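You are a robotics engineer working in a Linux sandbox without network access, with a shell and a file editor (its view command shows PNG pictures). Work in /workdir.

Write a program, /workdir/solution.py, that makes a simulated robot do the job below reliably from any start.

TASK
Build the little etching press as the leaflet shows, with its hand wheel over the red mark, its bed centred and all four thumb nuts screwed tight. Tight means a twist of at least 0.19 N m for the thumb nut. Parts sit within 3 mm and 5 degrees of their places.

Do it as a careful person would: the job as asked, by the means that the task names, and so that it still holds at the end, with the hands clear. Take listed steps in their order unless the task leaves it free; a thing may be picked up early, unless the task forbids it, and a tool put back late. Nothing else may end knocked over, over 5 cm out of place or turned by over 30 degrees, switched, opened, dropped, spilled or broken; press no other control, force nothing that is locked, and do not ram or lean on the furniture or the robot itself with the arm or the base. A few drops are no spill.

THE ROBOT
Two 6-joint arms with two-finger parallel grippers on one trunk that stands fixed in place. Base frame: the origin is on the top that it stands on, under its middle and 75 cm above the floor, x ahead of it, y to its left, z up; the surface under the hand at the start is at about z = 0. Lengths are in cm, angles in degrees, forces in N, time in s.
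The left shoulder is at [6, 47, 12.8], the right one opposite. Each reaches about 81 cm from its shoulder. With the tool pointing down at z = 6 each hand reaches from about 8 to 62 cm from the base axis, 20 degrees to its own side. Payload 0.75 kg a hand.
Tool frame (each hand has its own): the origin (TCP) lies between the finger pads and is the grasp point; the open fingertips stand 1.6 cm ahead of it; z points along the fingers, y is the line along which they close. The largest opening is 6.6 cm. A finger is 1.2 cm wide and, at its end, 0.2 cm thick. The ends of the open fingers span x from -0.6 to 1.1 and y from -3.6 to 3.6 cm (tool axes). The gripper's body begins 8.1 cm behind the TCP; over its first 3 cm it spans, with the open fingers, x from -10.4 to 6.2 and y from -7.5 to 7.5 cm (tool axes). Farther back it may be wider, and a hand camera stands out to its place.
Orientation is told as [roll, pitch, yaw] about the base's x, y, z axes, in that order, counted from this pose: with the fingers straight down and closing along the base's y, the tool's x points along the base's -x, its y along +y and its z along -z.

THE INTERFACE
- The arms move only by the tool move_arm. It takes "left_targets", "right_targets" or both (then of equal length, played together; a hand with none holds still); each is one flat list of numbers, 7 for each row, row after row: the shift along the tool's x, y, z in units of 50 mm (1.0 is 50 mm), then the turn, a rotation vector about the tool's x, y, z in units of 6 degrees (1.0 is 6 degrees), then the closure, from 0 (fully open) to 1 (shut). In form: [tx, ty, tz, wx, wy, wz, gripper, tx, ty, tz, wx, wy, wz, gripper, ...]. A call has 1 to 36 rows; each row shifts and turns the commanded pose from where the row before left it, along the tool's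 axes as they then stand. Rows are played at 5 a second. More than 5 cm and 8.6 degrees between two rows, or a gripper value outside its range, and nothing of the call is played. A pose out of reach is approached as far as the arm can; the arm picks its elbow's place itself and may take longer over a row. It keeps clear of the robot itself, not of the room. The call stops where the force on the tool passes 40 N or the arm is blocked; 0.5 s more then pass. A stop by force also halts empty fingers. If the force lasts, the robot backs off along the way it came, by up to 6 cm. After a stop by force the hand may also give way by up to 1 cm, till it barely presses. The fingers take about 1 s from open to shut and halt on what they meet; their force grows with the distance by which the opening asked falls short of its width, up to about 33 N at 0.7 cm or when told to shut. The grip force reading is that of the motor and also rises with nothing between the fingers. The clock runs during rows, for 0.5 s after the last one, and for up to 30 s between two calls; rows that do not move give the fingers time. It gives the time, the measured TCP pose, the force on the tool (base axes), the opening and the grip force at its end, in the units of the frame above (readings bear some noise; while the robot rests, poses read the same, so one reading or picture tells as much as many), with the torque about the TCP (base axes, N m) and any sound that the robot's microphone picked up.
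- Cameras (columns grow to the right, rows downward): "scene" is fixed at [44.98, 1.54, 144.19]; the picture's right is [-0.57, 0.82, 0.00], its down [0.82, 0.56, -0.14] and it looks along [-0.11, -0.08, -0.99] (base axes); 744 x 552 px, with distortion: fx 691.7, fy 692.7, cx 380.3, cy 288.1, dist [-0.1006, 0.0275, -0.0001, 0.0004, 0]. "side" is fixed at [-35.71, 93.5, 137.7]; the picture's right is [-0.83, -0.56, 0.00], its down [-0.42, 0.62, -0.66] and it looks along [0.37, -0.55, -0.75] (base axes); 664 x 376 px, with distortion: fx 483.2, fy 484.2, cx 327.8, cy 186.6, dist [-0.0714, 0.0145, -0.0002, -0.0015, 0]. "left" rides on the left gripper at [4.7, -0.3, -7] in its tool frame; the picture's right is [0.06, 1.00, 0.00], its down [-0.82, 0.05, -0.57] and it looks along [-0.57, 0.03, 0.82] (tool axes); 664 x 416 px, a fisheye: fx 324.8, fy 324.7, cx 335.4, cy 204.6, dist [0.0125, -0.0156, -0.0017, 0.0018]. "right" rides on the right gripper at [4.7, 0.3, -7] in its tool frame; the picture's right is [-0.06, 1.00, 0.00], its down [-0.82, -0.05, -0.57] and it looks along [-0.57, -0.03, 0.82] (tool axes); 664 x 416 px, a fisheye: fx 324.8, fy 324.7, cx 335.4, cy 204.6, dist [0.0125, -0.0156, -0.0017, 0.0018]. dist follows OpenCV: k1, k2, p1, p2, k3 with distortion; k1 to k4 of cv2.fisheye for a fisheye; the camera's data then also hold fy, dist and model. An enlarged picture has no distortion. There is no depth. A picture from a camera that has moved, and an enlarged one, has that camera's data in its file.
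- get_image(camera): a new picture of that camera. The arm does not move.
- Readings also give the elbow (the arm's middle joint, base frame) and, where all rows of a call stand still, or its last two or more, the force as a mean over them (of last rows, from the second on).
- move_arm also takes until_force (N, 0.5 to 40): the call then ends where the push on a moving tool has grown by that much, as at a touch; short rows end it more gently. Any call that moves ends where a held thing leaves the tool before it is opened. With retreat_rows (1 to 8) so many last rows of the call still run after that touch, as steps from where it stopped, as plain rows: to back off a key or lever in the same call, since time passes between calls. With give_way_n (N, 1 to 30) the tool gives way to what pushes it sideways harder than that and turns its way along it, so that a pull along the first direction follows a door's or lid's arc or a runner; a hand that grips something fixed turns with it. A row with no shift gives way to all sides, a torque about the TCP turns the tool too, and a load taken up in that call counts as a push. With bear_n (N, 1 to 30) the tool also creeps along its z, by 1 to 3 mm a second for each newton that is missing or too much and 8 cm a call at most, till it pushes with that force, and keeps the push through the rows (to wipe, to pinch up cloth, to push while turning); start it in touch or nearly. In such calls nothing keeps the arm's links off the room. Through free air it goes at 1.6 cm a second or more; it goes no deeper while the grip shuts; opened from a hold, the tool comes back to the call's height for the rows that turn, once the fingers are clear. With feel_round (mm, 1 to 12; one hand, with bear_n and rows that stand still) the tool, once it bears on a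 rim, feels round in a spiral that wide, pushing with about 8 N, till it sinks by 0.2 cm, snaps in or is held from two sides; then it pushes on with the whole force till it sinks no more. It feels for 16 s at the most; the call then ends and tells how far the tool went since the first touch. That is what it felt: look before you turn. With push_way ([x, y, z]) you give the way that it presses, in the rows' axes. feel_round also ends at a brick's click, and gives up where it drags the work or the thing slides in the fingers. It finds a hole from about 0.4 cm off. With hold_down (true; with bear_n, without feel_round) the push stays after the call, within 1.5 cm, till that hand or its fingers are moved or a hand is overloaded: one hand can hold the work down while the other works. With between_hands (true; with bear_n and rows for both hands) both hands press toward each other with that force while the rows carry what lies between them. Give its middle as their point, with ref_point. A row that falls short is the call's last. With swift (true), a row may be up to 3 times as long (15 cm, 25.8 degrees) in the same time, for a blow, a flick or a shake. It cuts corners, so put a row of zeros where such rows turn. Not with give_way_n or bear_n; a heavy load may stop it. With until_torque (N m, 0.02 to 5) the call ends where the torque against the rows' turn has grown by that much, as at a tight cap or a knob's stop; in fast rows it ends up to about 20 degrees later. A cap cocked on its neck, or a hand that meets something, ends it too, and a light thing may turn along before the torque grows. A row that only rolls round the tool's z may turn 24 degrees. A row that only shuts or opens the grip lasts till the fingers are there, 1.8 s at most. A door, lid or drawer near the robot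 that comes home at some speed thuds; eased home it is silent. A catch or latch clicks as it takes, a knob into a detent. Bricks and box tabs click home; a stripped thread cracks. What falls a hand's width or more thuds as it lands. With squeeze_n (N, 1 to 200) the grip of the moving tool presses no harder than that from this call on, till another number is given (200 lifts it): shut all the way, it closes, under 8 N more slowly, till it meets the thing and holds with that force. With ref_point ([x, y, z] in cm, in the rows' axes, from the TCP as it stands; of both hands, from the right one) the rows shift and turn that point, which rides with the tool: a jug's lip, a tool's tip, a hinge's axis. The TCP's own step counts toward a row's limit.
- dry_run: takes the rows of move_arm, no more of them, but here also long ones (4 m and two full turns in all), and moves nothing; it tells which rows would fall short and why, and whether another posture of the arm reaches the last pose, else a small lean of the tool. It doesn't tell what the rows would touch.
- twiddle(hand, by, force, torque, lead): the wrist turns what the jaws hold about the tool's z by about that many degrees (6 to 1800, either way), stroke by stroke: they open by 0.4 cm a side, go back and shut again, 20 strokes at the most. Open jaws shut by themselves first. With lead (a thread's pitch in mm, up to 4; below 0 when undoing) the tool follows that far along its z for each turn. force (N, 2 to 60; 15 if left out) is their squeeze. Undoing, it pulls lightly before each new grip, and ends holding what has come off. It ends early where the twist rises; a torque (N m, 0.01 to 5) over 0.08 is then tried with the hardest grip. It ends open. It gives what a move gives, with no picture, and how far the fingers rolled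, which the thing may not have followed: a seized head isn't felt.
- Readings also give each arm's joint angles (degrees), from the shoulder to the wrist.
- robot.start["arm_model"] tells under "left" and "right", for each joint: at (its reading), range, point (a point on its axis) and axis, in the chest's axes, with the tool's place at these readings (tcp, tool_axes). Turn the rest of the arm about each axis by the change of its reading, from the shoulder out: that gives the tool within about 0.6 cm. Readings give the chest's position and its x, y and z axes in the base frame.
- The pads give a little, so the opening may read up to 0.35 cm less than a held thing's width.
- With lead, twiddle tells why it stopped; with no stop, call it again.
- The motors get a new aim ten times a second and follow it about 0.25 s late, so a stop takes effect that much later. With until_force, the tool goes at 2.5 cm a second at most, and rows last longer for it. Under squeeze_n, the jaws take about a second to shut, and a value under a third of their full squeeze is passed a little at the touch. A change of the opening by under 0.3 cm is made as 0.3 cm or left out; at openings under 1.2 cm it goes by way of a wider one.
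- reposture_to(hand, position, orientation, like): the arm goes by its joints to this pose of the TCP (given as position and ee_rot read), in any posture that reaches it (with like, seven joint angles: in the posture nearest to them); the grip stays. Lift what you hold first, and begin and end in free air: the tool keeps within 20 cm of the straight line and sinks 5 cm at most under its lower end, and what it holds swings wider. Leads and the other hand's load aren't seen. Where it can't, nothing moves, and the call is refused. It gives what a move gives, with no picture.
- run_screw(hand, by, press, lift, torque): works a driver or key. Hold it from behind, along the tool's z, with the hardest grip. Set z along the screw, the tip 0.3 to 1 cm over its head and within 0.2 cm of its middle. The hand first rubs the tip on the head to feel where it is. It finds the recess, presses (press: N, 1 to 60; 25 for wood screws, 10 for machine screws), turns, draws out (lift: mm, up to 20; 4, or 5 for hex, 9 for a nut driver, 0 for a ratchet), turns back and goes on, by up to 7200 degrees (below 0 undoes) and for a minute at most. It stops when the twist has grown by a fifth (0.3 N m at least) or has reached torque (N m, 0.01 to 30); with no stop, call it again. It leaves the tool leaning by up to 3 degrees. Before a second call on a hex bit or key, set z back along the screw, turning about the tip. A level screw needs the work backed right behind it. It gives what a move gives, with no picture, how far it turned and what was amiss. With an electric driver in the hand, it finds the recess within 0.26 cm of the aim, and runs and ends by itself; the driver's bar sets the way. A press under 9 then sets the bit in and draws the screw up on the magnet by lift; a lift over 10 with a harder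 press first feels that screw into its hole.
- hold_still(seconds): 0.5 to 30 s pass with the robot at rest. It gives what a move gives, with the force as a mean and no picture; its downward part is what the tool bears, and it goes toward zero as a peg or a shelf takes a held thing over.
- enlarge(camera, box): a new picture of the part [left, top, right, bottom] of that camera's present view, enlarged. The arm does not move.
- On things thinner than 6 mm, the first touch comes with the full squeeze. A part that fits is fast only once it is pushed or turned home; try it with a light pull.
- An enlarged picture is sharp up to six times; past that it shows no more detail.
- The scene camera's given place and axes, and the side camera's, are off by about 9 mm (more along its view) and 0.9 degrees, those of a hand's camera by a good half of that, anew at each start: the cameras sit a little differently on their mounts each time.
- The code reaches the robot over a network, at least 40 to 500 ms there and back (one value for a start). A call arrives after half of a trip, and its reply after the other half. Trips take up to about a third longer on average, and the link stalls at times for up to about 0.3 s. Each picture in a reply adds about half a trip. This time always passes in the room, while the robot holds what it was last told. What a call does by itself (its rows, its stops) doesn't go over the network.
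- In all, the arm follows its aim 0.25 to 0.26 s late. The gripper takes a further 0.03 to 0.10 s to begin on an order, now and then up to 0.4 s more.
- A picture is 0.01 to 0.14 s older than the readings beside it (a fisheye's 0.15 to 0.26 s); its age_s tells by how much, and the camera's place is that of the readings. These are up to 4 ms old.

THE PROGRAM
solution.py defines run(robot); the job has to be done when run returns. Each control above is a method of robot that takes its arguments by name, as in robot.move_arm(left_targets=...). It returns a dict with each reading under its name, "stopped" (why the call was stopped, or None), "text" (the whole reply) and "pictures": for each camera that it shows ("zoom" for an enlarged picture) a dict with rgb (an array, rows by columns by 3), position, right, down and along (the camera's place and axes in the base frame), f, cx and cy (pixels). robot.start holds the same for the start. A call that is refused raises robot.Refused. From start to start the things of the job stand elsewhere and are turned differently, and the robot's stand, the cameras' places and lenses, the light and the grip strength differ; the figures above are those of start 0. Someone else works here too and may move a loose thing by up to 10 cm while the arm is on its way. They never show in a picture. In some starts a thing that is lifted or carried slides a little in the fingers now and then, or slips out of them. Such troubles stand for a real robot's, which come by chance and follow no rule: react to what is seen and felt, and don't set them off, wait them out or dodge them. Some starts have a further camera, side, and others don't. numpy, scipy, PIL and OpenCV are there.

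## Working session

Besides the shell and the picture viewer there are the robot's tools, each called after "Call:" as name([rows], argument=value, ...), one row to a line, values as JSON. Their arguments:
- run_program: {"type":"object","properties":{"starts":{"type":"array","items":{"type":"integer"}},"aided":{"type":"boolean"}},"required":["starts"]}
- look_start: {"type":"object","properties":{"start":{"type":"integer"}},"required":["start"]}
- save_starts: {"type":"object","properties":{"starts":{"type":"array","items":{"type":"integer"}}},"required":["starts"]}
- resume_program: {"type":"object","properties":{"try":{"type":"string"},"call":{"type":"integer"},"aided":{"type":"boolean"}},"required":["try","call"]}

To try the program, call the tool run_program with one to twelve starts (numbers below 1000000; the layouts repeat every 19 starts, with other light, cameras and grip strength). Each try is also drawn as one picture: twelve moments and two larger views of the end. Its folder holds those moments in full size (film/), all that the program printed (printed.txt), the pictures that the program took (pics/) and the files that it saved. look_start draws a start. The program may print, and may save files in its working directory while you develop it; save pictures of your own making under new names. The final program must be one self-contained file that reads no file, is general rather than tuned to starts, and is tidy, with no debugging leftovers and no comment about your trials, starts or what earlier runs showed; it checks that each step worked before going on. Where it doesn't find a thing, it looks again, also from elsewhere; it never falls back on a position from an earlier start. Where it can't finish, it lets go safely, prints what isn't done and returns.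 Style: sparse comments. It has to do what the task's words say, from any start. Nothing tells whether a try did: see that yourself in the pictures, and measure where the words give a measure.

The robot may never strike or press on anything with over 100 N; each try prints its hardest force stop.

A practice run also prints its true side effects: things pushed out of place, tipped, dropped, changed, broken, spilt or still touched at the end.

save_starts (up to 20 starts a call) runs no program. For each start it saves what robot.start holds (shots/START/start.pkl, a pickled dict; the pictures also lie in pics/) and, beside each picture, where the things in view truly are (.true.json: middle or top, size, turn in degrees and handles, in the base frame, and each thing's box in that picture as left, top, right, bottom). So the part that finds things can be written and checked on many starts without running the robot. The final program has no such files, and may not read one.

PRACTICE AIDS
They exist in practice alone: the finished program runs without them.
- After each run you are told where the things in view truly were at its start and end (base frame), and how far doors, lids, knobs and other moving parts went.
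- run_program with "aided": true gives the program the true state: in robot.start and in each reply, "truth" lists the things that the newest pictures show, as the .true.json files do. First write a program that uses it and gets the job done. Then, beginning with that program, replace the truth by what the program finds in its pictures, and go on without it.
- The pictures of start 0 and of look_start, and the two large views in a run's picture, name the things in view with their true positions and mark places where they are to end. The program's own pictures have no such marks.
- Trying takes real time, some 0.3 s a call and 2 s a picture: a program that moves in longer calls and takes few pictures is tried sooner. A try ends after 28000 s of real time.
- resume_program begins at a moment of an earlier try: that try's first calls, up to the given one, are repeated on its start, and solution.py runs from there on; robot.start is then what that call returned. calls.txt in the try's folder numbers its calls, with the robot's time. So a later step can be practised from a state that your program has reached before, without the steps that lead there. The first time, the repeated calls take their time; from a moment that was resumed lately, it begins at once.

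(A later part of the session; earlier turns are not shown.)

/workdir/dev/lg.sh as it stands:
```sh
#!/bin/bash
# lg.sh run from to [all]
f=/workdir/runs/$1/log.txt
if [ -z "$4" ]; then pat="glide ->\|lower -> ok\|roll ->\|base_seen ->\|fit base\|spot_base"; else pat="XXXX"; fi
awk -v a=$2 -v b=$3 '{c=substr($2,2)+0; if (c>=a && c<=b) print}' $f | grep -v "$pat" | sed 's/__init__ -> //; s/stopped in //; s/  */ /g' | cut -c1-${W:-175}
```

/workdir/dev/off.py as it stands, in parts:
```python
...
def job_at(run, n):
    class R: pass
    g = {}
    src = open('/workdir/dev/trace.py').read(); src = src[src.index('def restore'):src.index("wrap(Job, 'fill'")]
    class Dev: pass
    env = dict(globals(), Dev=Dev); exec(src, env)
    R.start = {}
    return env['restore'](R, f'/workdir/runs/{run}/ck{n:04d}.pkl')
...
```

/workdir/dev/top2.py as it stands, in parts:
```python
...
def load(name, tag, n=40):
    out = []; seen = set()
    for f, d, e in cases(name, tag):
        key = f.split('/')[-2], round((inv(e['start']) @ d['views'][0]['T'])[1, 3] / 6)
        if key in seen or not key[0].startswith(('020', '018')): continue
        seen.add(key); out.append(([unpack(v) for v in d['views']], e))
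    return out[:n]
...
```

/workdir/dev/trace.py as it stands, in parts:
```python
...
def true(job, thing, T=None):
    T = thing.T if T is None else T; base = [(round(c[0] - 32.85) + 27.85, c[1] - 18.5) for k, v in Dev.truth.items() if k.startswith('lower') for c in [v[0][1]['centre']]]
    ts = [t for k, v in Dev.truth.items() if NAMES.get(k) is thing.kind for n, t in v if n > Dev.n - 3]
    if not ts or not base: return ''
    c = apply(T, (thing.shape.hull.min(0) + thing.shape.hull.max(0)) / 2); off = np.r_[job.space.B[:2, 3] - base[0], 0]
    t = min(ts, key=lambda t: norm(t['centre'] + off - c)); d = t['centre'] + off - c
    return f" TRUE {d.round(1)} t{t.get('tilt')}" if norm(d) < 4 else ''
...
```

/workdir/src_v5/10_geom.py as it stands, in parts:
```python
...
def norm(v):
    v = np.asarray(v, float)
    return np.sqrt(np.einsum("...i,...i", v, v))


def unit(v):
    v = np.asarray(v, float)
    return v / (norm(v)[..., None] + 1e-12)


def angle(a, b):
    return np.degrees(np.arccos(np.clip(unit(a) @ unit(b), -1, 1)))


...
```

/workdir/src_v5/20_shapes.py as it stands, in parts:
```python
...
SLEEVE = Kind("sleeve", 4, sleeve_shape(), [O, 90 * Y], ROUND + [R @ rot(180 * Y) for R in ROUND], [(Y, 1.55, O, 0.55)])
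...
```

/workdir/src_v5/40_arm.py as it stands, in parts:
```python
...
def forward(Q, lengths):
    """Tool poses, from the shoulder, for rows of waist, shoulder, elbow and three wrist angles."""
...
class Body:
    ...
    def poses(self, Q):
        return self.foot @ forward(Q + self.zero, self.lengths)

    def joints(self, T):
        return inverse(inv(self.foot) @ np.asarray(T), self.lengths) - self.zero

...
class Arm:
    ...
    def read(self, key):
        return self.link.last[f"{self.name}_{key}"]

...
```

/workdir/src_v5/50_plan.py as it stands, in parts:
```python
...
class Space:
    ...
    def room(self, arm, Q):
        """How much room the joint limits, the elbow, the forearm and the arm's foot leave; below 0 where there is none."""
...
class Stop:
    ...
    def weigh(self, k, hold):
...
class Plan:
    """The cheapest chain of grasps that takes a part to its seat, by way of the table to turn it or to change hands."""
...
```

```bash
cd /workdir; W=230 bash dev/lg.sh 022_start63 403 604 all | grep -v "fit \|anchor\|base_seen\|lower -> ok\|RAISED" | head -120
```

```text
 817 c403 check_seat -> SEATED [0. 0. 0.] TRUE [-0.1 -0. 0. ] t0
 817 c403 fill ======== sleeve [3. 5. 3.7] cpu149 MB338
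 817 c403 plan 7.9 right (6.9,-35.4,0.7) l27 e127 r0.16 o3.2 | right (36.9,3.7,5.7) l27 e50 r0.60 o2.5
 829 c408 recognise -> True [ 6.82 -35.31 0.69] yaw-1 tilt0.0 TRUE [-0.1 -0.1 0. ] t0
 829 c408 plan 7.0 right (6.8,-35.3,0.7) l27 e127 r0.16 o3.2 | right (36.9,3.7,5.7) l27 e50 r0.60 o2.5
 829 c408 pick right (6.8,-35.3,0.7) l27 e127 r0.16 o3.2
 836 c410 glide -> z3.32 miss [ 0.01 -0.03 -0.01 0.01 0.05 0.06] F[-0.4 0.7 1.7]
 837 c411 STOP move_arm [('right hand out of reach, approached as far as the arm can', "row 1 (row 1: the arm would meet the robot's body; short by 0.3 cm and 0.0 degrees)")]
 837 c411 back_off BACK right
 841 c413 plan 9.9 right (6.8,-35.3,0.7) l27 e127 r0.16 o3.2 | right (36.9,3.7,5.7) l27 e50 r0.60 o2.5
 848 c418 recognise -> True [ 6.81 -35.32 0.69] yaw-0 tilt0.0 TRUE [-0.1 -0. 0. ] t0
 848 c418 plan 9.6 right (6.8,-35.3,0.7) l27 e127 r0.16 o3.2 | right (36.9,3.7,5.7) l27 e50 r0.60 o2.5
 848 c418 pick right (6.8,-35.3,0.7) l27 e127 r0.16 o3.2
 855 c420 glide -> z3.32 miss [ 0.06 -0.19 -0.25 -0.39 0.09 -0.12] F[-1.1 -0.7 1.9]
 856 c421 glide -> z3.32 miss [ 0.05 -0.04 -0.13 -0.29 0.08 -0.12] F[0.2 1.4 1.7]
 858 c422 STOP move_arm [('right hand out of reach, approached as far as the arm can', "row 2 (row 2: the arm would meet the robot's body; short by 0.7 cm and 0.0 degrees)")]
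 858 c422 back_off BACK right
 862 c424 plan 12.5 right (6.8,-35.3,0.7) l27 e127 r0.16 o3.2 | right (36.9,3.7,5.7) l27 e50 r0.60 o2.5
 868 c429 recognise -> True [ 6.81 -35.32 0.69] yaw-0 tilt0.0 TRUE [-0.1 -0.1 0. ] t0
 868 c429 plan 12.0 right (6.8,-35.3,0.7) l27 e127 r0.16 o3.2 | right (36.9,3.7,5.7) l27 e50 r0.60 o2.5
 868 c429 pick right (6.8,-35.3,0.7) l27 e127 r0.16 o3.2
 876 c431 glide -> z3.32 miss [-0.07 -0.22 -0.07 -0.28 0.18 -0.07] F[0. 0.5 1.7]
 877 c432 glide -> z3.32 miss [-0.03 -0.08 0.1 0.11 0.06 0.08] F[-0.1 1. 1.8]
 878 c433 STOP move_arm [('right hand out of reach, approached as far as the arm can', "row 1 (row 1: the arm would meet the robot's body; short by 0.4 cm and 0.0 degrees)")]
 878 c433 back_off BACK right
 882 c435 plan 14.9 right (6.8,-35.3,0.7) l27 e127 r0.16 o3.2 | right (36.9,3.7,5.7) l27 e50 r0.60 o2.5
 889 c440 recognise -> True [ 6.82 -35.3 0.7 ] yaw-0 tilt0.0 TRUE [-0.1 -0.1 0. ] t0
 889 c440 plan 14.5 right (6.8,-35.3,0.7) l27 e127 r0.16 o3.2 | right (36.9,3.7,5.7) l27 e50 r0.60 o2.5
 889 c440 pick right (6.8,-35.3,0.7) l27 e127 r0.16 o3.2
 896 c442 STOP move_arm [('right hand out of reach, approached as far as the arm can', "row 3 (row 3: the arm would meet the robot's body; short by 0.6 cm and 0.0 degrees)")]
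 896 c442 back_off BACK right
 900 c444 plan 17.4 right (6.8,-35.3,0.7) l27 e127 r0.16 o3.2 | right (36.9,3.7,5.7) l27 e50 r0.60 o2.5
 906 c449 recognise -> True [ 6.82 -35.34 0.7 ] yaw0 tilt0.0 TRUE [-0.1 -0. 0. ] t0
 906 c449 plan 17.1 right (6.8,-35.3,0.7) l27 e127 r0.16 o3.2 | right (36.9,3.7,5.7) l27 e50 r0.60 o2.5
 906 c449 pick right (6.8,-35.3,0.7) l27 e127 r0.16 o3.2
 913 c451 glide -> z3.32 miss [ 0.06 -0.16 -0.22 -0.19 0.06 0.05] F[ 0.1 -0.2 1.1]
 915 c452 glide -> z3.32 miss [ 0.08 -0.1 -0.03 -0.19 0.06 0.06] F[ 0.3 -0.3 1.8]
 916 c453 STOP move_arm [('right hand out of reach, approached as far as the arm can', "row 1 (row 1: the arm would meet the robot's body; short by 0.6 cm and 0.0 degrees)")]
 916 c453 back_off BACK right
 920 c455 plan 20.0 right (6.8,-35.3,0.7) l27 e127 r0.16 o3.2 | right (36.9,3.7,5.7) l27 e50 r0.60 o2.5
 926 c460 recognise -> True [ 6.82 -35.31 0.7 ] yaw-0 tilt0.0 TRUE [-0.1 -0.1 0. ] t0
 926 c460 plan 19.5 right (6.8,-35.3,0.7) l27 e127 r0.16 o3.2 | right (36.9,3.7,5.7) l27 e50 r0.60 o2.5
 926 c460 pick right (6.8,-35.3,0.7) l27 e127 r0.16 o3.2
 934 c462 glide -> z3.32 miss [-0.18 -0.15 -0.06 -0.11 -0.18 -0.22] F[-0.7 1.1 1.2]
 935 c463 glide -> z3.32 miss [ 0.03 -0.01 0.01 -0.15 0.38 0.27] F[ 0.9 1.4 -0.7]
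 936 c464 STOP move_arm [('right hand out of reach, approached as far as the arm can', "row 1 (row 1: the arm would meet the robot's body; short by 0.4 cm and 1.0 degrees)")]
 936 c464 back_off BACK right
 940 c466 plan 22.4 right (6.8,-35.3,0.7) l27 e127 r0.16 o3.2 | right (36.9,3.7,5.7) l27 e50 r0.60 o2.5
 947 c471 recognise -> True [ 6.82 -35.32 0.69] yaw-0 tilt0.0 TRUE [-0.1 -0.1 0. ] t0
 947 c471 plan 22.0 right (6.8,-35.3,0.7) l27 e127 r0.16 o3.2 | right (36.9,3.7,5.7) l27 e50 r0.60 o2.5
 947 c471 pick right (6.8,-35.3,0.7) l27 e127 r0.16 o3.2
 954 c473 glide -> z3.32 miss [-0.12 -0.1 0.04 -0.3 0.01 -0.19] F[-0.4 0.7 1.9]
 955 c474 STOP move_arm [('right hand out of reach, approached as far as the arm can', "row 2 (row 2: the arm would meet the robot's body; short by 1.0 cm and 1.0 degrees)")]
 955 c474 back_off BACK right
 960 c476 plan 24.9 right (6.8,-35.3,0.7) l27 e127 r0.16 o3.2 | right (36.9,3.7,5.7) l27 e50 r0.60 o2.5
 966 c481 recognise -> True [ 6.8 -35.32 0.7 ] yaw-0 tilt0.0 TRUE [-0.1 -0.1 -0. ] t0
 966 c481 plan 24.5 right (6.8,-35.3,0.7) l27 e127 r0.16 o3.2 | right (36.9,3.7,5.7) l27 e50 r0.60 o2.5
 966 c481 pick right (6.8,-35.3,0.7) l27 e127 r0.16 o3.2
 973 c483 glide -> z3.33 miss [-0.03 -0.28 -0.36 -0.17 0.24 0.02] F[0.3 0.5 1.8]
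 974 c484 STOP move_arm [('right hand out of reach, approached as far as the arm can', "row 1 (row 1: the arm would meet the robot's body; short by 0.4 cm and 1.0 degrees)")]
 974 c484 back_off BACK right
 978 c486 plan 27.4 right (6.8,-35.3,0.7) l27 e127 r0.16 o3.2 | right (36.9,3.7,5.7) l27 e50 r0.60 o2.5
 984 c491 recognise -> True [ 6.83 -35.36 0.69] yaw-0 tilt0.0 TRUE [-0.1 -0. 0. ] t0
 984 c491 plan 27.3 right (6.8,-35.4,0.7) l27 e127 r0.16 o3.2 | right (36.9,3.7,5.7) l27 e50 r0.60 o2.5
 984 c491 pick right (6.8,-35.4,0.7) l27 e127 r0.16 o3.2
 992 c493 glide -> z3.32 miss [-0.04 -0.26 -0.06 -0.3 0.08 0.07] F[0.6 0.7 1.4]
 994 c494 glide -> z3.32 miss [ 0.07 -0.01 0.05 0.01 0.13 0.12] F[ 0.5 2.8 -0.5]
 995 c495 STOP move_arm [('right hand out of reach, approached as far as the arm can', "row 1 (row 1: the arm would meet the robot's body; short by 0.7 cm and 1.0 degrees)")]
 995 c495 back_off BACK right
 999 c497 plan 30.2 right (6.8,-35.4,0.7) l27 e127 r0.16 o3.2 | right (36.9,3.7,5.7) l27 e50 r0.60 o2.5
 1005 c502 recognise -> True [ 6.81 -35.31 0.7 ] yaw-0 tilt0.0 TRUE [-0.1 -0.1 0. ] t0
 1005 c502 plan 29.5 right (6.8,-35.3,0.7) l27 e127 r0.16 o3.2 | right (36.9,3.7,5.7) l27 e50 r0.60 o2.5
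 1005 c502 pick right (6.8,-35.3,0.7) l27 e127 r0.16 o3.2
 1013 c504 glide -> z3.32 miss [ 0.14 -0.12 -0.09 -0.27 0.15 0.34] F[0.5 0.1 1. ]
 1014 c505 STOP move_arm [('right hand out of reach, approached as far as the arm can', "row 2 (row 2: the arm would meet the robot's body; short by 0.7 cm and 1.0 degrees)")]
 1014 c505 back_off BACK right
 1019 c507 plan 32.4 right (6.8,-35.3,0.7) l27 e127 r0.16 o3.2 | right (36.9,3.7,5.7) l27 e50 r0.60 o2.5
 1025 c512 recognise -> True [ 6.82 -35.31 0.7 ] yaw-0 tilt0.0 TRUE [-0.1 -0.1 0. ] t0
 1025 c512 plan 32.0 right (6.8,-35.3,0.7) l27 e127 r0.16 o3.2 | right (36.9,3.7,5.7) l27 e50 r0.60 o2.5
 1025 c512 pick right (6.8,-35.3,0.7) l27 e127 r0.16 o3.2
 1032 c514 STOP move_arm [('right hand out of reach, approached as far as the arm can', "row 3 (row 3: the arm would meet the robot's body; short by 0.8 cm and 0.0 degrees)")]
 1032 c514 back_off BACK right
 1036 c516 plan 34.9 right (6.8,-35.3,0.7) l27 e127 r0.16 o3.2 | right (36.9,3.7,5.7) l27 e50 r0.60 o2.5
 1042 c521 recognise -> True [ 6.81 -35.32 0.7 ] yaw-0 tilt0.0 TRUE [-0.1 -0.1 0. ] t0
 1042 c521 plan 34.5 right (6.8,-35.3,0.7) l27 e127 r0.16 o3.2 | right (36.9,3.7,5.7) l27 e50 r0.60 o2.5
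 1042 c521 pick right (6.8,-35.3,0.7) l27 e127 r0.16 o3.2
 1050 c523 glide -> z3.32 miss [-0.08 -0.19 -0.16 -0.29 0.09 -0.11] F[0.4 0.9 1.2]
 1051 c524 glide -> z3.32 miss [-0.03 -0.01 -0. -0.21 -0.17 -0.16] F[-0.4 1.6 1.2]
 1052 c525 STOP move_arm [('right hand out of reach, approached as far as the arm can', "row 1 (row 1: the arm would meet the robot's body; short by 0.5 cm and 0.0 degrees)")]
 1052 c525 back_off BACK right
 1056 c527 plan 37.4 right (6.8,-35.3,0.7) l27 e127 r0.16 o3.2 | right (36.9,3.7,5.7) l27 e50 r0.60 o2.5
 1062 c532 recognise -> True [ 6.83 -35.33 0.7 ] yaw-0 tilt0.0 TRUE [-0.1 -0. 0. ] t0
 1062 c532 plan 37.1 right (6.8,-35.3,0.7) l27 e127 r0.16 o3.2 | right (36.9,3.7,5.7) l27 e50 r0.60 o2.5
 1062 c532 pick right (6.8,-35.3,0.7) l27 e127 r0.16 o3.2
 1069 c534 glide -> z3.32 miss [-0.02 -0.09 -0.07 -0.38 0.18 -0.25] F[1.8 0.5 1.1]
 1071 c535 STOP move_arm [('right hand out of reach, approached as far as the arm can', "row 2 (row 2: the arm would meet the robot's body; short by 1.1 cm and 0.0 degrees)")]
 1071 c535 back_off BACK right
 1075 c537 plan 40.0 right (6.8,-35.3,0.7) l27 e127 r0.16 o3.2 | right (36.9,3.7,5.7) l27 e50 r0.60 o2.5
 1081 c542 recognise -> True [ 6.83 -35.32 0.7 ] yaw-1 tilt0.0 TRUE [-0.1 -0.1 0. ] t0
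 1081 c542 plan 39.5 right (6.8,-35.3,0.7) l27 e127 r0.16 o3.2 | right (36.9,3.7,5.7) l27 e50 r0.60 o2.5
 1081 c542 pick right (6.8,-35.3,0.7) l27 e127 r0.16 o3.2
 1089 c544 glide -> z3.32 miss [-0. -0.25 0.03 -0.07 0.3 0.48] F[0.2 1.3 1.6]
 1090 c545 glide -> z3.32 miss [0.06 0.01 0.12 0.02 0.14 0.08] F[-0.2 3.2 -0.2]
 1091 c546 STOP move_arm [('right hand out of reach, approached as far as the arm can', "row 1 (row 1: the arm would meet the robot's body; short by 0.5 cm and 1.0 degrees)")]
 1091 c546 back_off BACK right
 1096 c548 plan 42.4 right (6.8,-35.3,0.7) l27 e127 r0.16 o3.2 | right (36.9,3.7,5.7) l27 e50 r0.60 o2.5
 1102 c553 recognise -> True [ 6.81 -35.3 0.7 ] yaw-1 tilt0.0 TRUE [-0.1 -0.1 0. ] t0
 1102 c553 plan 42.0 right (6.8,-35.3,0.7) l27 e127 r0.16 o3.2 | right (36.9,3.7,5.7) l27 e50 r0.60 o2.5
 1102 c553 pick right (6.8,-35.3,0.7) l27 e127 r0.16 o3.2
 1109 c555 glide -> z3.32 miss [ 0.02 -0.14 -0.02 -0.16 0.33 0.04] F[0.5 0. 1.9]
 1110 c556 STOP move_arm [('right hand out of reach, approached as far as the arm can', "row 2 (row 2: the arm would meet the robot's body; short by 1.0 cm and 1.0 degrees)")]
 1110 c556 back_off BACK right
 1115 c558 plan 44.9 right (6.8,-35.3,0.7) l27 e127 r0.16 o3.2 | right (36.9,3.7,5.7) l27 e50 r0.60 o2.5
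 1121 c563 recognise -> True [ 6.8 -35.33 0.7 ] yaw0 tilt0.0 TRUE [-0.1 -0. 0. ] t0
 1121 c563 plan 44.6 right (6.8,-35.3,0.7) l27 e127 r0.16 o3.2 | right (36.9,3.7,5.7) l27 e50 r0.60 o2.5
 1121 c563 pick right (6.8,-35.3,0.7) l27 e127 r0.16 o3.2
 1128 c565 STOP move_arm [('right hand out of reach, approached as far as the arm can', "row 3 (row 3: the arm would meet the robot's body; short by 0.5 cm and 0.0 degrees)")]
 1128 c565 back_off BACK right
 1133 c567 plan 47.5 right (6.8,-35.3,0.7) l27 e127 r0.16 o3.2 | right (36.9,3.7,5.7) l27 e50 r0.60 o2.5
 1139 c572 recognise -> True [ 6.83 -35.33 0.7 ] yaw0 tilt0.0 TRUE [-0.1 -0. -0. ] t0
```

```bash
cd /workdir; cat src/40_arm.py
```

```text
# ---------------------------------------------------------------- the arms

HAND = np.array([[0.0, 0, 1], [0, 1, 0], [-1, 0, 0]])


def forward(Q, lengths):
    """Tool poses, from the shoulder, for rows of waist, shoulder, elbow and three wrist angles."""
    Q = np.atleast_2d(Q)
    upper = Rotation.from_euler("ZY", Q[:, :2], degrees=True)
    fore = Rotation.from_euler("ZY", np.c_[Q[:, 0], Q[:, 1] + Q[:, 2]], degrees=True)
    hand = fore * Rotation.from_euler("XYX", Q[:, 3:], degrees=True)
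    T = np.tile(np.eye(4), (len(Q), 1, 1))
    T[:, :3, :3] = hand.as_matrix() @ HAND
    T[:, :3, 3] = sum(length * link.apply(X) for length, link in zip(lengths, (upper, fore, hand)))
    return T


def inverse(T, lengths):
    """The angles with the elbow up and the wrist bent down; nan where out of reach."""
    T = np.reshape(T, (-1, 4, 4))
    a, b, c = lengths
    W = T[:, :3, 3] - c * T[:, :3, 2]
    with np.errstate(invalid="ignore"):
        elbow = np.arccos((norm(W) ** 2 - a * a - b * b) / (2 * a * b))
    waist = np.arctan2(W[:, 1], W[:, 0])
    shoulder = -np.arctan2(W[:, 2], norm(W[:, :2])) - np.arctan2(b * np.sin(elbow), a + b * np.cos(elbow))
    M = Rotation.from_euler("ZY", np.c_[waist, np.nan_to_num(shoulder + elbow)]).inv().as_matrix() @ T[:, :3, :3] @ HAND.T
    wrist = np.arctan2(M[:, 1, 0], -M[:, 2, 0]), np.arccos(np.clip(M[:, 0, 0], -1, 1)), np.arctan2(M[:, 0, 1], M[:, 0, 2])
    return np.degrees(np.column_stack([waist, shoulder, elbow, *wrist]))


class Link:
    """The robot, with its newest readings."""

    def __init__(self, robot):
        self.robot, self.last, self.still = robot, dict(robot.start), True

    def call(self, control, **arguments):
        reply = getattr(self.robot, control)(**arguments)
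        self.last.update(reply)
        self.still = control in ("hold_still", "get_image", "enlarge")
        return reply

    def picture(self, camera, box=None):
        if not self.still:
            self.call("hold_still", seconds=0.5)
        if box is None:
            return View(self.call("get_image", camera=camera)["pictures"][camera])
        return View(self.call("enlarge", camera=camera, box=[int(round(v)) for v in box])["pictures"]["zoom"])


class Body:
    """An arm's true geometry: how its joints' zeros, its foot and its camera differ from what is read."""

    DOUBT = np.r_[0.7, 0.7, 0.7, 2, 2, 1.5, 1, 1, 0.2, 0.3, 0.3, 0.4, 0.4, 0.7, 0.35, 0.35, 0.35, 4, 4, 8]

    def __init__(self, shoulder, lengths, camera):
        self.shoulder, self.lengths, self.stated = shoulder, lengths, camera
        self.sightings, self.agreed = [], 0
        self.set(np.zeros(20))

    def set(self, x):
        self.x, self.zero = x, x[:6]
        self.foot = frame(self.shoulder + x[6:9], rot([x[9], x[10], 0]))
        self.camera = self.stated @ frame(x[11:14], rot(x[14:17]))

    def poses(self, Q):
        return self.foot @ forward(Q + self.zero, self.lengths)

    def joints(self, T):
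        return inverse(inv(self.foot) @ np.asarray(T), self.lengths) - self.zero

    def learn(self, q, eye, fit, B, settled):
        """Takes in a fit of the base, seen from the camera pose eye at the joint angles q. Gives the base's pose."""
        noise = fit.cov + np.diag(np.repeat([0.02, 0.05], 3) ** 2)
        self.sightings.append((q, inv(fit.T) @ eye, np.linalg.inv(np.linalg.cholesky(noise))))
        Q, eyes, weight = map(np.array, zip(*self.sightings))

        def base():
            return B if settled else frame(B[:3, 3] + [*self.x[17:19], 0], rot(Z * self.x[19]) @ B[:3, :3])

        def misfit(x):
            self.set(x * self.DOUBT)
            T, seen = self.poses(Q) @ self.camera, base() @ eyes
            turn = Rotation.from_matrix(seen[:, :3, :3] @ T[:, :3, :3].transpose(0, 2, 1)).as_rotvec(degrees=True)
            return np.r_[np.einsum("nij,nj->ni", weight, np.c_[seen[:, :3, 3] - T[:, :3, 3], turn]).ravel(), x]

        best = least_squares(misfit, np.r_[self.x[:17], 0, 0, 0] / self.DOUBT, loss="soft_l1", f_scale=2.5, max_nfev=25)
        misses = np.abs(misfit(best.x)[:-20]).reshape(-1, 6).max(1)
        self.agreed = int(np.sum(misses < 6))
        return base()


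class Stopped(Exception):
    """A move did not go through."""


class Arm:
    """One arm: its rows, the sag and friction of its joints, and its camera."""

    def __init__(self, link, name):
        self.link, self.name = link, name
        model = link.last["arm_model"][name]
        points = np.array(model["point"])
        self.shoulder = points[1] + link.last["chest position"]
        self.side = np.sign(self.shoulder[1])
        self.lengths = norm(np.diff([points[1], points[3], points[5], model["tcp"]], axis=0))
        self.lens = View(link.last["pictures"][name])
        self.body = Body(self.shoulder, self.lengths, inv(self.reading) @ self.lens.T)
        real = [0, 1, 3, 4, 5, 6]
        self.limits = np.array(model["range"])[real].T + (self.q - np.array(model["at"])[real]) * [0, 1, 1, 0, 1, 0]
        self.closure = 0.0
        self.order = self.aim = None
        self.way, self.bias = np.zeros(6), np.zeros(6)

    def read(self, key):
        return self.link.last[f"{self.name}_{key}"]

    @property
    def reading(self):
        return frame(self.read("position"), Rotation.from_euler("xyz", self.read("ee_rot"), degrees=True).as_matrix() @ DOWN)

    @property
    def q(self):
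        return inverse(shifted(self.reading, -self.shoulder), self.lengths)[0]

    @property
    def pose(self):
        return self.body.poses(self.q)[0]

    def lead(self, Q, way):
        """By how much the aim has to lead the joints, against weight and friction."""
        Q = np.atleast_2d(Q)
        upper, fore, roll, pitch = np.radians([Q[:, 1], Q[:, 1] + Q[:, 2], Q[:, 3], Q[:, 4]])
        out = np.cos(fore) * np.cos(pitch) - np.sin(fore) * np.sin(pitch) * np.cos(roll)
        upper, fore, none = np.cos(upper), np.cos(fore), 0 * out
        sag = np.c_[none, -1.08 * upper - 0.5 * fore - 0.3 * out, -0.65 * fore - 0.3 * out,
                    0.6 * np.sin(roll) * np.sin(pitch), -0.35 * out, none]
        return sag + way * (np.array([0.21, 0.3, 0.28, 0.1, 0.1, 0.36]) + 0.42 * np.abs(sag))

    def command(self, control, **arguments):
        try:
            reply = self.link.call(control, **arguments)
        except self.link.robot.Refused as refusal:
            raise Stopped(str(refusal))
        if reply["stopped"] or any("out of reach" in key for key in reply):
            self.order = None
            raise Stopped(reply["stopped"] or "out of reach")
        return reply

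    def anchor(self, resting=0.0):
        """Gives the arm a known commanded pose where it stands, with that share of its weight resting on what it holds."""
        self.way, self.bias = np.zeros(6), np.zeros(6)
        self.aim = self.q + (1 - resting) * self.lead(self.q, 0)[0]
        order = shifted(forward(self.aim, self.lengths)[0], self.shoulder)
        angles = Rotation.from_matrix(order[:3, :3] @ DOWN).as_euler("xyz", degrees=True)
        self.command("reposture_to", hand=self.name, position=order[:3, 3].tolist(), orientation=angles.tolist(),
                     like=list(self.read("joint angles")))
        self.order = order

    def play(self, aims, **options):
        rows = []
        for T in frame(self.shoulder) @ forward(aims, self.lengths):
            for pose in between(self.order, T, 4.9, 8.4):
                step = inv(self.order) @ pose
                rows += [*step[:3, 3] / 5, *rotvec(step) / 6, self.closure]
                self.order = pose
        self.aim = np.atleast_2d(aims)[-1]
        for i in range(0, len(rows), 7 * 36):
            self.command("move_arm", **{f"{self.name}_targets": [float(v) for v in rows[i:i + 7 * 36]]}, **options)

    def follow(self, Q, speed=3.5, rest=0):
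        """Goes along a path of joint angles, at up to speed cm a row."""
        if self.order is None:
            self.anchor()
        Q = np.r_[[self.q], np.atleast_2d(Q)]
        if not np.isfinite(Q).all():
            raise Stopped("out of reach")
        T = forward(Q, self.lengths)
        turn = Rotation.from_matrix(T[1:, :3, :3] @ T[:-1, :3, :3].transpose(0, 2, 1)).magnitude()
        rows = np.r_[0, np.cumsum(np.maximum(norm(np.diff(T[:, :3, 3], axis=0)) / speed, np.degrees(turn) / 7) + 1e-6)]
        pace = np.r_[0.5, np.ones(int(rows[-1])), 0.4] if rows[-1] > 1 else np.ones(1)
        at = np.r_[0, np.cumsum(pace)] / pace.sum() * rows[-1]
        Q = np.column_stack([np.interp(at, rows, joint) for joint in Q.T])
        aims, mark = [], Q[0]
        for q in Q[1:]:
            moved = np.abs(q - mark) > [0.03, 0.04, 0.05, 0.1, 0.1, 0.15]
            self.way, mark = np.where(moved, np.sign(q - mark), self.way), np.where(moved, q, mark)
            aims.append(q + self.lead(q, self.way)[0] + self.bias)
        self.play(aims + aims[-1:] * rest)

    def roll(self, by, pace=23.9, **options):
        """Turns the last joint alone. Returns False where until_torque ends that."""
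        if self.order is None:
            self.anchor()
        n = 1 + int(abs(by) / pace)
        self.aim, self.order = self.aim + np.r_[np.zeros(5), by], self.order @ frame(R=rot(Z * by))
        try:
            self.command("move_arm", **{f"{self.name}_targets": [0, 0, 0, 0, 0, float(by / n / 6), self.closure] * n}, **options)
        except Stopped as stop:
            if "torque grew" not in str(stop):
                raise
            return False
        return True

    def trim(self):
        """In free air: takes up what the readings show of the lead that is needed."""
        if self.order is not None:
            self.bias = np.clip(self.aim - self.q - self.lead(self.q, self.way)[0], -2, 2)

    def glide(self, T, speed=2.0, rest=0):
        self.follow(self.body.joints(between(self.pose, T, 0.5, 2)), speed, rest)

    def settle(self, T, points, within, tries=5):
        """Brings points that ride with the tool to where they are at T, to within so much along x, y and z."""
        for i in range(tries):
            if (np.abs(apply(T, points) - apply(self.pose, points)) < np.multiply(within, 1 + 0.06 * i)).all():
                return
            self.trim()
            self.glide(T)
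            if norm(T[:3, 3] - self.pose[:3, 3]) > 0.85:
                raise Stopped("something is in the way")

    def lower(self, T, points, speed):
        """Goes down to T. Returns whether the points that ride with the tool came down with it."""
        self.trim()
        self.glide(T, speed)
        return (apply(self.pose, points) - apply(T, points)).mean(0)[2] < 0.5

    def grip(self, opening, **options):
        if self.order is None:
            self.anchor()
        self.closure = float(np.clip(1 - opening / OPEN, 0, 1))
        self.play([self.aim], **options)
        return self.read("grip_width")

    def mount(self, view, q):
        view.T = self.body.poses(q)[0] @ self.body.camera
        view.blind = [(finger_shape(round(self.read("grip_width"), 1)), inv(self.body.camera))]
        return view

    def look(self, box=None):
        view = self.link.picture(self.name, box)
        view.q = self.q
        return self.mount(view, self.q)

    def study(self, points):
        """A whole picture, and one enlarged round the points."""
        view = self.look()
        uv = np.clip(view.project(points), 0, view.size)
        half = np.clip(0.55 * np.ptp(uv, axis=0).max() + 25, 70, 170)
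        middle = np.clip((uv.min(0) + uv.max(0)) / 2, half, view.size - half)
        return [view, self.look([*(middle - half), *(middle + half)])]
```

```bash
cd /workdir; cat src/20_shapes.py | sed -n 75,210p; grep -n "calibrate ->" runs/022_start63/log.txt runs/020_start44/log.txt runs/*start25/log.txt | cut -c1-260
```

```text
        s.ring(z * Z, Z, 0.45, "steel")
    return s


def nut_shape():
    s = Shape(0.15, spin=10)
    s.solid(np.r_[circle(-0.15 * Z, Z, 1.25, 12)[0], circle(0.85 * Z, Z, 1.25, 12)[0]], "gold")
    s.drum(-0.85 * Z, -0.15 * Z, 0.8, "gold", ends=(0,))
    for rim, hole in ((-0.15, -0.85), (0.85, 0.85)):
        s.lines(circle(rim * Z, Z, 1.25, 12)[0][np.arange(13) % 12], "gold")
        s.ring(hole * Z, Z, 0.43, "gold")
    return s


def wheel_shape():
    s, r, rim = Shape(), 2.8, 0.25
    s.solid(np.concatenate([circle(-y * Y, Y, r - inset, 12)[0] for y, inset in ((7.9, 0.18), (8.08, 0), (9.02, 0), (9.2, 0.18))]), "red")
    s.line(-8.15 * Y, -8.95 * Y, "red", r)
    for y, face in ((8.15, 7.9), (8.95, 9.2)):
        s.ring(-face * Y, Y, 2.2, "red", 30)
        for side in (rim, -rim):
            s.add(*circle(-y * Y, Y, r - rim, 36), side, "red")
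    return s


def roller_shape(r, half, axle, end, colour, wheel=False):
    s = Shape()
    s.drum(-half * Y, half * Y, r, colour, 0.2)
    s.drum(half * Y, end * Y, axle, "steel", ends=(1,), n=12)
    s.drum(-half * Y, -(7.9 if wheel else end) * Y, axle, "steel", ends=() if wheel else (1,), n=12)
    return s.include(wheel_shape()) if wheel else s


def cradle_shape(gap, y, height):
    s = Shape(0.14)
    for a, b in itertools.product((-1, 1), repeat=2):
        y0, y1 = (y - 0.4) * b, (y + 0.4) * b
        s.solid(corners((gap * a, y0, -height), (1.4 * a, y1, 0.3)), "wood")
        s.lines([((gap + 0.2) * a, y0, 0.3), (1.4 * a, y0, 0.3), (1.4 * a, y1, 0.3), ((gap + 0.2) * a, y1, 0.3)], "wood")
    return s


@functools.lru_cache(None)
def finger_shape(opening):
    s = Shape()
    sections = ((TIP, -0.2, 0.9, 0, 0.2), (-4, -2, 2.2, 0.45, 2.4), (-5, -2.4, 2.8, 0.5, 2.5), (-7.7, -2, 2.4, 0.4, 2.6))
    for k in (-1, 1):
        s.solid(np.array([(x, k * (opening / 2 + y), z) for z, x0, x1, y0, y1 in sections for x in (x0, x1) for y in (y0, y1)]))
    return s


@functools.lru_cache(None)
def hand_shape(opening):
    s = Shape().include(finger_shape(opening))
    s.box((-2.1, -7.6, -10.4), (2.5, 7.6, -7.6))
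    s.box((4, -1.3, -9.3), (6.4, 1.3, -6.7))
    s.box((-10.6, -2.4, -15.3), (-3, 2.4, -10))
    s.box((-3.4, -3.4, -23), (3.4, 3.4, -9.3))
    return s


class Kind:
    """A sort of part: how it can lie, which turns leave it the same, and how the fingers can take it."""

    def __init__(self, name, count, shape, rests, turns, grips=(), cradle=None):
        self.name, self.count, self.shape, self.cradle = name, count, shape, cradle
        self.small = norm(shape.hull).max() < 2
        self.cradled = cradle and Kind(name, count, Shape().include(shape).include(cradle), [O], turns)
        self.rests = [rot(v) for v in rests]
        self.turns = np.array([frame(R=R) for R in turns])
        self.grasps, self.widths = [], []
        for (axis, width, point, depth), lean, flip in itertools.product(grips, range(0, 360, 9), (1, -1)):
            z = rot(axis * lean) @ (X if axis[2] else Z)
            x = np.cross(flip * axis, z)
            self.grasps.append(frame(point + z * (depth - TIP) - x * PAD, np.c_[x, flip * axis, z]))
            self.widths.append(width)

    def lying(self, rest, x, y, floor, yaw):
        return frame((x, y, floor - (self.shape.hull @ rest[2]).min()), rot(Z * yaw) @ rest)

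    def yaws(self, rest, step):
        """The turns on the table that give different poses."""
        same = [heading(R[:, 0]) % 360 for R in rest @ self.turns[:, :3, :3] @ rest.T if R[2, 2] > 0.999]
        return np.arange(0, min([a for a in same if a > 1] + [360]) - 1, step)


O = np.zeros(3)
HALF = [rot(Z * a) for a in (0, 180)]
ROUND = [rot(Z * a) for a in range(0, 360, 15)]
BASE = Kind("base", 1, base_shape(), [O], HALF[:1])
MARK = Kind("red mark", 1, Shape().box((-2, -0.5, 0), (2, 0.5, 0.1), "red"), [O], HALF)
BLOCK = Kind("bearing block", 4, block_shape(), [O, 90 * X, 90 * Y], HALF,
             [(Y, 1.8, O, 0.8), (Z, 3.0, 1.75 * X, 0.6), (Z, 3.0, -1.75 * X, 0.6)])
BAR = Kind("bridge bar", 2, bar_shape(), [O, 90 * X, 90 * Y], HALF + [R @ rot(180 * X) for R in HALF],
           [(Y, 1.8, O, 0.38), (Y, 1.8, 1.6 * X, 0.38), (Y, 1.8, -1.6 * X, 0.38), (Z, 1.0, O, 0.6)])
BED = Kind("bed", 1, bed_shape(), [O], HALF, [(Y, 5.8, O, 0.3)])
SLEEVE = Kind("sleeve", 4, sleeve_shape(), [O, 90 * Y], ROUND + [R @ rot(180 * Y) for R in ROUND], [(Y, 1.55, O, 0.55)])
NUT = Kind("thumb nut", 4, nut_shape(), [O, 90 * Y, 180 * Y], ROUND, [(Y, 2.4, 0.3 * Z, 0.8)])
LOWER = Kind("lower roller", 1, roller_shape(1.5, 4, 0.6, 6, "steel"), [O], HALF, [(X, 3.0, O, 0.7)], cradle_shape(0.65, 5, 1.8))
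THIN = Kind("thin roller", 2, roller_shape(0.79, 2.85, 0.3, 3.87, "gold"), [O], HALF, [(X, 1.6, O, 0.55)], cradle_shape(0.35, 3.4, 1.2))
TOP = Kind("top roller", 1, roller_shape(1.5, 4, 0.6, 6, "steel", True), [-6 * X], HALF[:1], [(X, 3.0, -Y, 0.8)], cradle_shape(0.65, 5, 3.1))
NOTCH = notch_shape()
KINDS = (TOP, BED, BLOCK, BAR, THIN, NUT, LOWER, SLEEVE)


class Thing:
    """A part, where it was last seen."""

    def __init__(self, kind, T, cradled=False):
        self.kind, self.shape, self.T, self.cradled = kind, kind.shape, T, cradled
        self.seated, self.misses = False, 0


class Seat:
    """A part's place in the base's frame, and how far above it the part first meets the press.

    A seated part is usually within play of that place; one that is seen within slack of it (shifts and turns) can be nowhere else."""

    def __init__(self, kind, x, y, z, entry=None, play=0.05, slack=(0.24, 0.24, 0.24, 3.5, 3.5, 3.5)):
        self.kind, self.T, self.threaded, self.play, self.slack = kind, frame((x, y, z)), entry is None, play, slack
        self.thing, self.tight = None, False
        over_posts = POST_TOP - z - kind.shape.hull[:, 2].min()
        self.entry, self.lift = over_posts if entry is None else entry, over_posts + 1.4


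def leaflet():
    posts, in_slots = list(itertools.product((-3, 3), (-5, 5))), (0.3, 0.8, 0.8, 7, 180, 3)
    return [*(Seat(BLOCK, 0, y, 1.5) for y in (-5, 5)),
            Seat(LOWER, 0, 0, 2.3, 2.2, 0.03, in_slots),
            *(Seat(THIN, x, 0, 3.0, 1.8, slack=in_slots) for x in (-7.5, 7.5)),
            *(Seat(SLEEVE, x, y, 3.7, slack=(0.3, 0.3, 0.45, 8, 8, 180)) for x, y in posts),
            Seat(BED, 0, 0, 4.4, 0.25, (0.3, 0.06, 0.05), (1.0, 0.3, 0.22, 2.5, 1.5, 2)),
            *(Seat(BLOCK, 0, y, 5.9) for y in (-5, 5)),
            Seat(TOP, 0, 0, 6.7, 2.2, 0.03, in_slots),
            *(Seat(BAR, 0, y, 7.9) for y in (-5, 5)),
            *(Seat(NUT, x, y, NUT_SEAT + 0.8, play=(0.05, 0.05, 0.2), slack=(0.24, 0.24, 0.5, 6, 6, 180)) for x, y in posts)]
runs/022_start63/log.txt:11:    52 c26  calibrate -> right 7 views x [ 0.    0.59 -0.48  0.49 -2.74 -0.96  0.   -0.   -0.03  0.08 -0.17  0.09  0.16 -0.23  0.01  0.11  0.01 -0.01  0.01  0.05] B [33.88 -1.27  2.  ] yaw0 tilt0.0
runs/022_start63/log.txt:20:   155 c75  calibrate -> left 7 views x [-0.1   0.53  0.12  0.66  0.38 -1.25  1.19  0.14  0.01 -0.2  -0.45 -0.25  0.08 -0.42 -0.56  0.19  0.07  0.    0.    0.  ] B [33.88 -1.27  2.  ] yaw0 tilt0.0
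runs/020_start44/log.txt:9:    45 c26  calibrate -> right 7 views x [ 0.01  0.66 -0.53  0.49 -2.78 -1.1   0.   -0.   -0.02  0.09 -0.22 -0.03  0.3   0.32 -0.41 -0.1  -0.14 -0.02  0.    0.02] B [33.91 -1.23  2.  ] yaw-0 tilt0.0
runs/020_start44/log.txt:18:   132 c76  calibrate -> left 7 views x [-0.29  0.53  0.03  0.62  0.47 -1.87  1.4   0.26 -0.03 -0.17 -0.47 -0.38 -0.4   0.3  -0.96  0.23  0.08  0.    0.    0.  ] B [33.91 -1.23  2.  ] yaw-0 tilt0.0
runs/014_start25/log.txt:8:    36 c19  calibrate -> right 7 views x [-0.    0.49 -0.43  0.5  -2.79 -1.18  0.    0.   -0.01  0.   -0.14  0.   -0.19  0.91 -0.3   0.17  0.05 -0.01 -0.    0.02] B [33.89 -1.28  2.  ] yaw0 tilt0.0
runs/014_start25/log.txt:21:   102 c52  calibrate -> left 7 views x [-0.18  0.4   0.17  0.72  0.4  -0.46  1.26  0.12 -0.04 -0.19 -0.4   0.11 -0.15 -0.65 -0.23 -0.3  -0.25  0.    0.    0.  ] B [33.89 -1.28  2.  ] yaw0 tilt0.0
```

```bash
cd /workdir; ls dev; grep -h "robot's body" runs/0[12]*/log.txt | wc -l; grep -c "robot's body" runs/0[12]*/log.txt | grep -v ":0"; sed -n 405,412p runs/022_start63/calls.txt | cut -c1-200; python3 - <<'E'
import pickle,glob,json
import numpy as np
for s in range(19):
    d=pickle.load(open(f'shots/{s}/start.pkl','rb'))
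    sh=np.array(d['arm_model']['right']['point'][1])+d['chest position']; shl=np.array(d['arm_model']['left']['point'][1])+d['chest position']
    out=[]
    for f in glob.glob(f'shots/{s}/**/*.true.json',recursive=True):
        t=json.load(open(f)); t=t if isinstance(t,list) else t.get('things',t)
        for e in t:
            c=np.array(e['centre']); r=min(np.hypot(*(c-sh)[:2]),np.hypot(*(c-shl)[:2]))
            if r<19 and all(np.linalg.norm(c-o[2])>.5 for o in out): out.append((e['name'][:14],round(r,1),c))
    print(s,sh.round(1),[(o[0],o[1],o[2][:2].round(1).tolist()) for o in out])
E
```

```text
ba0.py
build.py
cal1.pkl
cal1.py
cal2.py
cal3.py
cal4.py
chaos.py
common.py
cs1.py
det1.py
det2.py
det3.py
det4.py
drop1.py
drop2.py
drop3.py
drops.py
dry.pkl
dry1.py
dry2.py
dry3.py
dry4.py
dry5.py
ed.py
fine1.py
fing1.py
fing2.py
fr1.py
fr2.py
fr3.py
geo1.py
geo2.py
gold1.py
hand1.py
ins.py
kin.py
lg.sh
lib0.py
mont.py
mos1.py
mounts.pkl
nut1.py
nuts.py
nuts2.py
off.py
only3.py
onlynut.py
p_cal.py
p_dry.py
p_dry2.py
p_fine.py
p_fric.py
p_screw.py
plan1.py
plan2.py
plot.py
rol1.py
rol2.py
rol3.py
rol4.py
rol5.py
room.py
rt1.py
sb1.py
shapes_p.py
sl1.py
sl2.py
sl3.py
slip.py
stats.py
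survey_only.py
t1.py
t2.py
t3.py
t4.py
top1.py
top2.py
trace.py
zm.py
26
runs/012_start13/log.txt:3
runs/020_start44/log.txt:1
runs/022_start63/log.txt:22
405 827.4 s move_arm
406 828.9 s hold_still
407 829.4 s get_image
408 830.1 s enlarge
409 834.2 s move_arm
410 835.9 s move_arm
411 837.1 s move_arm
412 838.3 s reposture_to
0 [  6.  -47.   12.8] [('spacer sleeve', np.float64(14.6), [19.5, -52.6]), ('spacer sleeve', np.float64(14.5), [18.6, -39.9])]
1 [  6.  -47.   12.8] [('spacer sleeve', np.float64(13.2), [18.3, -42.3])]
2 [  6.  -47.   12.8] [('spacer sleeve', np.float64(18.8), [18.7, -33.1]), ('spacer sleeve', np.float64(13.9), [12.1, -34.5])]
3 [  6.  -47.   12.8] [('spacer sleeve', np.float64(15.0), [7.0, -32.0])]
4 [  6.  -47.   12.8] [('spacer sleeve', np.float64(12.4), [18.3, -48.5])]
5 [  6.  -47.   12.8] [('spacer sleeve', np.float64(13.7), [18.9, -42.4])]
6 [  6.  -47.   12.8] [('spacer sleeve', np.float64(11.4), [5.7, -35.6])]
7 [  6.  -47.   12.8] [('spacer sleeve', np.float64(14.6), [18.7, -39.7]), ('spacer sleeve', np.float64(17.5), [17.2, -33.5])]
8 [  6.  -47.   12.8] [('spacer sleeve', np.float64(18.3), [24.3, -46.3]), ('spacer sleeve', np.float64(12.6), [18.2, -50.0])]
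9 [  6.  -47.   12.8] [('spacer sleeve', np.float64(12.8), [17.8, -41.9]), ('spacer sleeve', np.float64(18.3), [18.5, -33.6])]
10 [  6.  -47.   12.8] [('spacer sleeve', np.float64(15.3), [11.4, -32.7]), ('spacer sleeve', np.float64(13.2), [7.3, -33.9])]
11 [  6.  -47.   12.8] [('spacer sleeve', np.float64(17.4), [23.3, -49.2]), ('spacer sleeve', np.float64(12.3), [18.3, -46.6])]
12 [  6.  -47.   12.8] [('spacer sleeve', np.float64(16.6), [18.0, -35.6])]
13 [  6.  -47.   12.8] [('spacer sleeve', np.float64(11.9), [17.8, -45.2]), ('spacer sleeve', np.float64(12.5), [13.5, -37.0])]
14 [  6.  -47.   12.8] [('spacer sleeve', np.float64(13.3), [18.9, -43.6])]
15 [  6.  -47.   12.8] [('spacer sleeve', np.float64(14.2), [19.9, -49.7]), ('spacer sleeve', np.float64(14.6), [13.8, -34.6])]
16 [  6.  -47.   12.8] [('spacer sleeve', np.float64(13.8), [17.9, -40.0]), ('spacer sleeve', np.float64(15.6), [20.9, -51.7])]
17 [  6.  -47.   12.8] [('spacer sleeve', np.float64(13.6), [19.2, -43.9]), ('spacer sleeve', np.float64(16.5), [20.1, -38.4])]
18 [  6.  -47.   12.8] [('spacer sleeve', np.float64(13.2), [16.4, -38.8]), ('spacer sleeve', np.float64(13.8), [19.7, -48.9])]
```

```bash
cd /workdir; cat dev/p_dry2.py; cat dev/dry5.py; cat > /tmp/a.py <<'E'
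exec(open('/workdir/dev/off.py').read())
job=job_at('022_start63',403); sp=job.space; seat=[s for s in job.seats if not s.thing][0]
th=[t for t in sp.things if t.kind is SLEEVE and not t.seated]
print(th[0].T, job.arms[1].shoulder)
p=Plan(sp,seat,th,None,[]); src=p.sources[0]; arm=job.arms[1]
G=len(p.grasps)
for k in range(len(src.poses)):
  for g in range(G):
    T=src.poses[k]@p.grasps[g]
    if abs(T[2,1])>.25 or T[2,2]>-.5: continue
    out=unit((T[:3,3]-arm.shoulder)*[1,1,0])
    if abs(T[:3,1]@out)>.3 or k>=24: continue
    if T[:3,2]@out>0: continue
    q=arm.body.joints(T)[0]; Tr=forward(q,arm.lengths)[0]
    m,more=src.weigh(k,G+g)
    if k in (0,) or abs(T[:3,1]@out)<.1: print(k,g,f'lean{angle(T[:3,2],-Z):.0f} side{T[:3,1]@out:.2f} xout{T[:3,0]@out:.2f} r{norm(Tr[:2,3]):.2f} z{Tr[2,3]+12.8:.2f} q{q.round(0)} room{sp.room(arm,q)[0]:.2f} cost{src.cost[k,G+g]:.1f} more{more:.1f}', m and m.rise)
E
python3 /tmp/a.py
```

```text
def run(robot):
    import pickle, re
    job = Job(robot); arm = job.arms[1]; job.park(job.arms[0]); out = []
    def dry(poses, c):
        rows, last = [], arm.order
        for P in poses:
            step = inv(last) @ P; rows += [*step[:3, 3] / 5, *rotvec(step) / 6, c]; last = P
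        return robot.dry_run(right_targets=[float(v) for v in rows])
    for az, spin in ((86, 0), (86, 160), (8, 0), (40, 0), (40, -160)):
        at = lambda r, z: arm.shoulder * [1, 1, 0] + rot(Z * az) @ [r, 0, z]
        arm.follow(arm.body.joints(frame(at(28, 22), rot(Z * az) @ rot(Z * spin) @ DOWN)))
        for lean, side, z in itertools.product((18, 27, 36, 45, 54), (0, 8, 20), (1.3, 2.3)):
            R = rot(Z * (az + side)) @ rot(Y * lean) @ rot(Z * spin) @ DOWN
            poses = [frame(at(r, z), R) for r in np.r_[24, np.arange(14.5, 8.4, -0.18)]]
            out.append((az, spin, lean, side, z, np.array(poses), dry(poses, 0.52)['text']))
    pickle.dump((out, arm.shoulder, arm.lengths), open('dry.pkl', 'wb'))
exec(open('/workdir/dev/off.py').read())
out, sh, L = pickle.load(open('/workdir/runs/019_start6/dry.pkl', 'rb'))
print(out[0][-1][:600])
R = {}
for az, spin, lean, side, z, poses, text in out:
    m = re.search(r'fall short[^\d]*(\d+)[^(]*\(row \d+: ([^)]*)', text)
    R[az, spin, lean, side, z] = (f"{norm((poses[int(m[1]) - 1][:3, 3] - sh)[:2]):5.1f}" + ('b' if 'body' in m[2] else '?')) if m else '  ok  '
for az, spin in ((86, 0), (86, 160), (8, 0), (40, 0), (40, -160)):
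    for side in (0, 8, 20): print(az, spin, side, *['|' + R[az, spin, l, side, 1.3] + R[az, spin, l, side, 2.3] for l in (18, 27, 36, 45, 54)])
[[  1.    -0.    -0.     6.92]
 [  0.     1.    -0.   -35.4 ]
 [  0.     0.     1.     0.7 ]
 [  0.     0.     0.     1.  ]] [  6.01 -46.99  12.81]
0 42 lean9 side-0.00 xout-0.99 r10.94 z1.83 q[  85. -101.  147.   -0.   56.    1.] room-4.38 costinf moreinf None
0 43 lean9 side0.00 xout0.99 r10.26 z1.94 q[  85. -103.  148.   -0.   57.  181.] room-5.76 costinf moreinf None
0 44 lean18 side-0.00 xout-0.95 r11.13 z1.93 q[ 85. -93. 142.  -0.  61.   1.] room-0.90 costinf more1.4 0.10867298331055764
0 45 lean18 side0.00 xout0.95 r10.46 z2.13 q[ 85. -94. 143.  -0.  62. 181.] room-2.92 costinf moreinf None
0 46 lean27 side-0.00 xout-0.89 r11.32 z1.99 q[ 85. -84. 137.  -0.  67.   1.] room0.15 cost4.5 more1.2 0.15538707613817604
0 47 lean27 side0.00 xout0.89 r10.69 z2.30 q[ 85. -86. 138.  -0.  68. 181.] room-2.93 costinf moreinf None
0 48 lean36 side-0.00 xout-0.81 r11.52 z2.02 q[ 85. -76. 132.  -0.  73.   1.] room0.78 cost4.6 more1.5 0.18388643255374915
0 49 lean36 side0.00 xout0.81 r10.95 z2.42 q[ 85. -78. 133.  -0.  73. 181.] room-2.93 costinf more1.4 0.18388643255374892
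0 50 lean45 side-0.00 xout-0.71 r11.72 z2.01 q[ 85. -69. 128.  -0.  78.   1.] room1.16 cost4.2 more1.4 0.1934693038183838
0 51 lean45 side0.00 xout0.71 r11.22 z2.50 q[ 85. -70. 129.  -0.  79. 181.] room-2.94 costinf more1.4 0.193469303818384
0 52 lean54 side-0.00 xout-0.59 r11.91 z1.98 q[ 86. -61. 124.  -0.  84.   1.] room1.53 cost5.5 moreinf None
0 53 lean54 side0.00 xout0.59 r11.50 z2.54 q[ 86. -63. 125.  -0.  85. 181.] room-2.94 costinf more1.0 0.18389972783781883
12 28 lean54 side0.00 xout0.59 r11.50 z2.54 q[ 86. -63. 125.  -0.  85. 181.] room-2.94 costinf more1.0 0.1838997278378186
12 29 lean54 side-0.00 xout-0.59 r11.91 z1.98 q[ 86. -61. 124.  -0.  84.   1.] room1.53 cost5.5 moreinf None
12 30 lean45 side0.00 xout0.71 r11.22 z2.50 q[ 85. -70. 129.  -0.  79. 181.] room-2.94 costinf more1.4 0.19346930381838356
12 31 lean45 side-0.00 xout-0.71 r11.72 z2.01 q[ 85. -69. 128.  -0.  78.   1.] room1.16 cost4.2 more1.4 0.1934693038183838
12 32 lean36 side0.00 xout0.81 r10.95 z2.42 q[ 85. -78. 133.  -0.  73. 181.] room-2.93 costinf more1.4 0.18388643255374915
12 33 lean36 side-0.00 xout-0.81 r11.52 z2.02 q[ 85. -76. 132.  -0.  73.   1.] room0.78 cost4.6 more1.5 0.18388643255374915
12 34 lean27 side0.00 xout0.89 r10.69 z2.30 q[ 85. -86. 138.  -0.  68. 181.] room-2.93 costinf moreinf None
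12 35 lean27 side-0.00 xout-0.89 r11.32 z1.99 q[ 85. -84. 137.  -0.  67.   1.] room0.15 cost4.5 more1.2 0.15538707613817626
12 36 lean18 side0.00 xout0.95 r10.46 z2.13 q[ 85. -94. 143.  -0.  62. 181.] room-2.92 costinf moreinf None
12 37 lean18 side-0.00 xout-0.95 r11.13 z1.93 q[ 85. -93. 142.  -0.  61.   1.] room-0.90 costinf more1.4 0.10867298331055764
12 38 lean9 side0.00 xout0.99 r10.26 z1.94 q[  85. -103.  148.   -0.   57.  181.] room-5.76 costinf moreinf None
12 39 lean9 side-0.00 xout-0.99 r10.94 z1.83 q[  85. -101.  147.   -0.   56.    1.] room-4.38 costinf moreinf None
```

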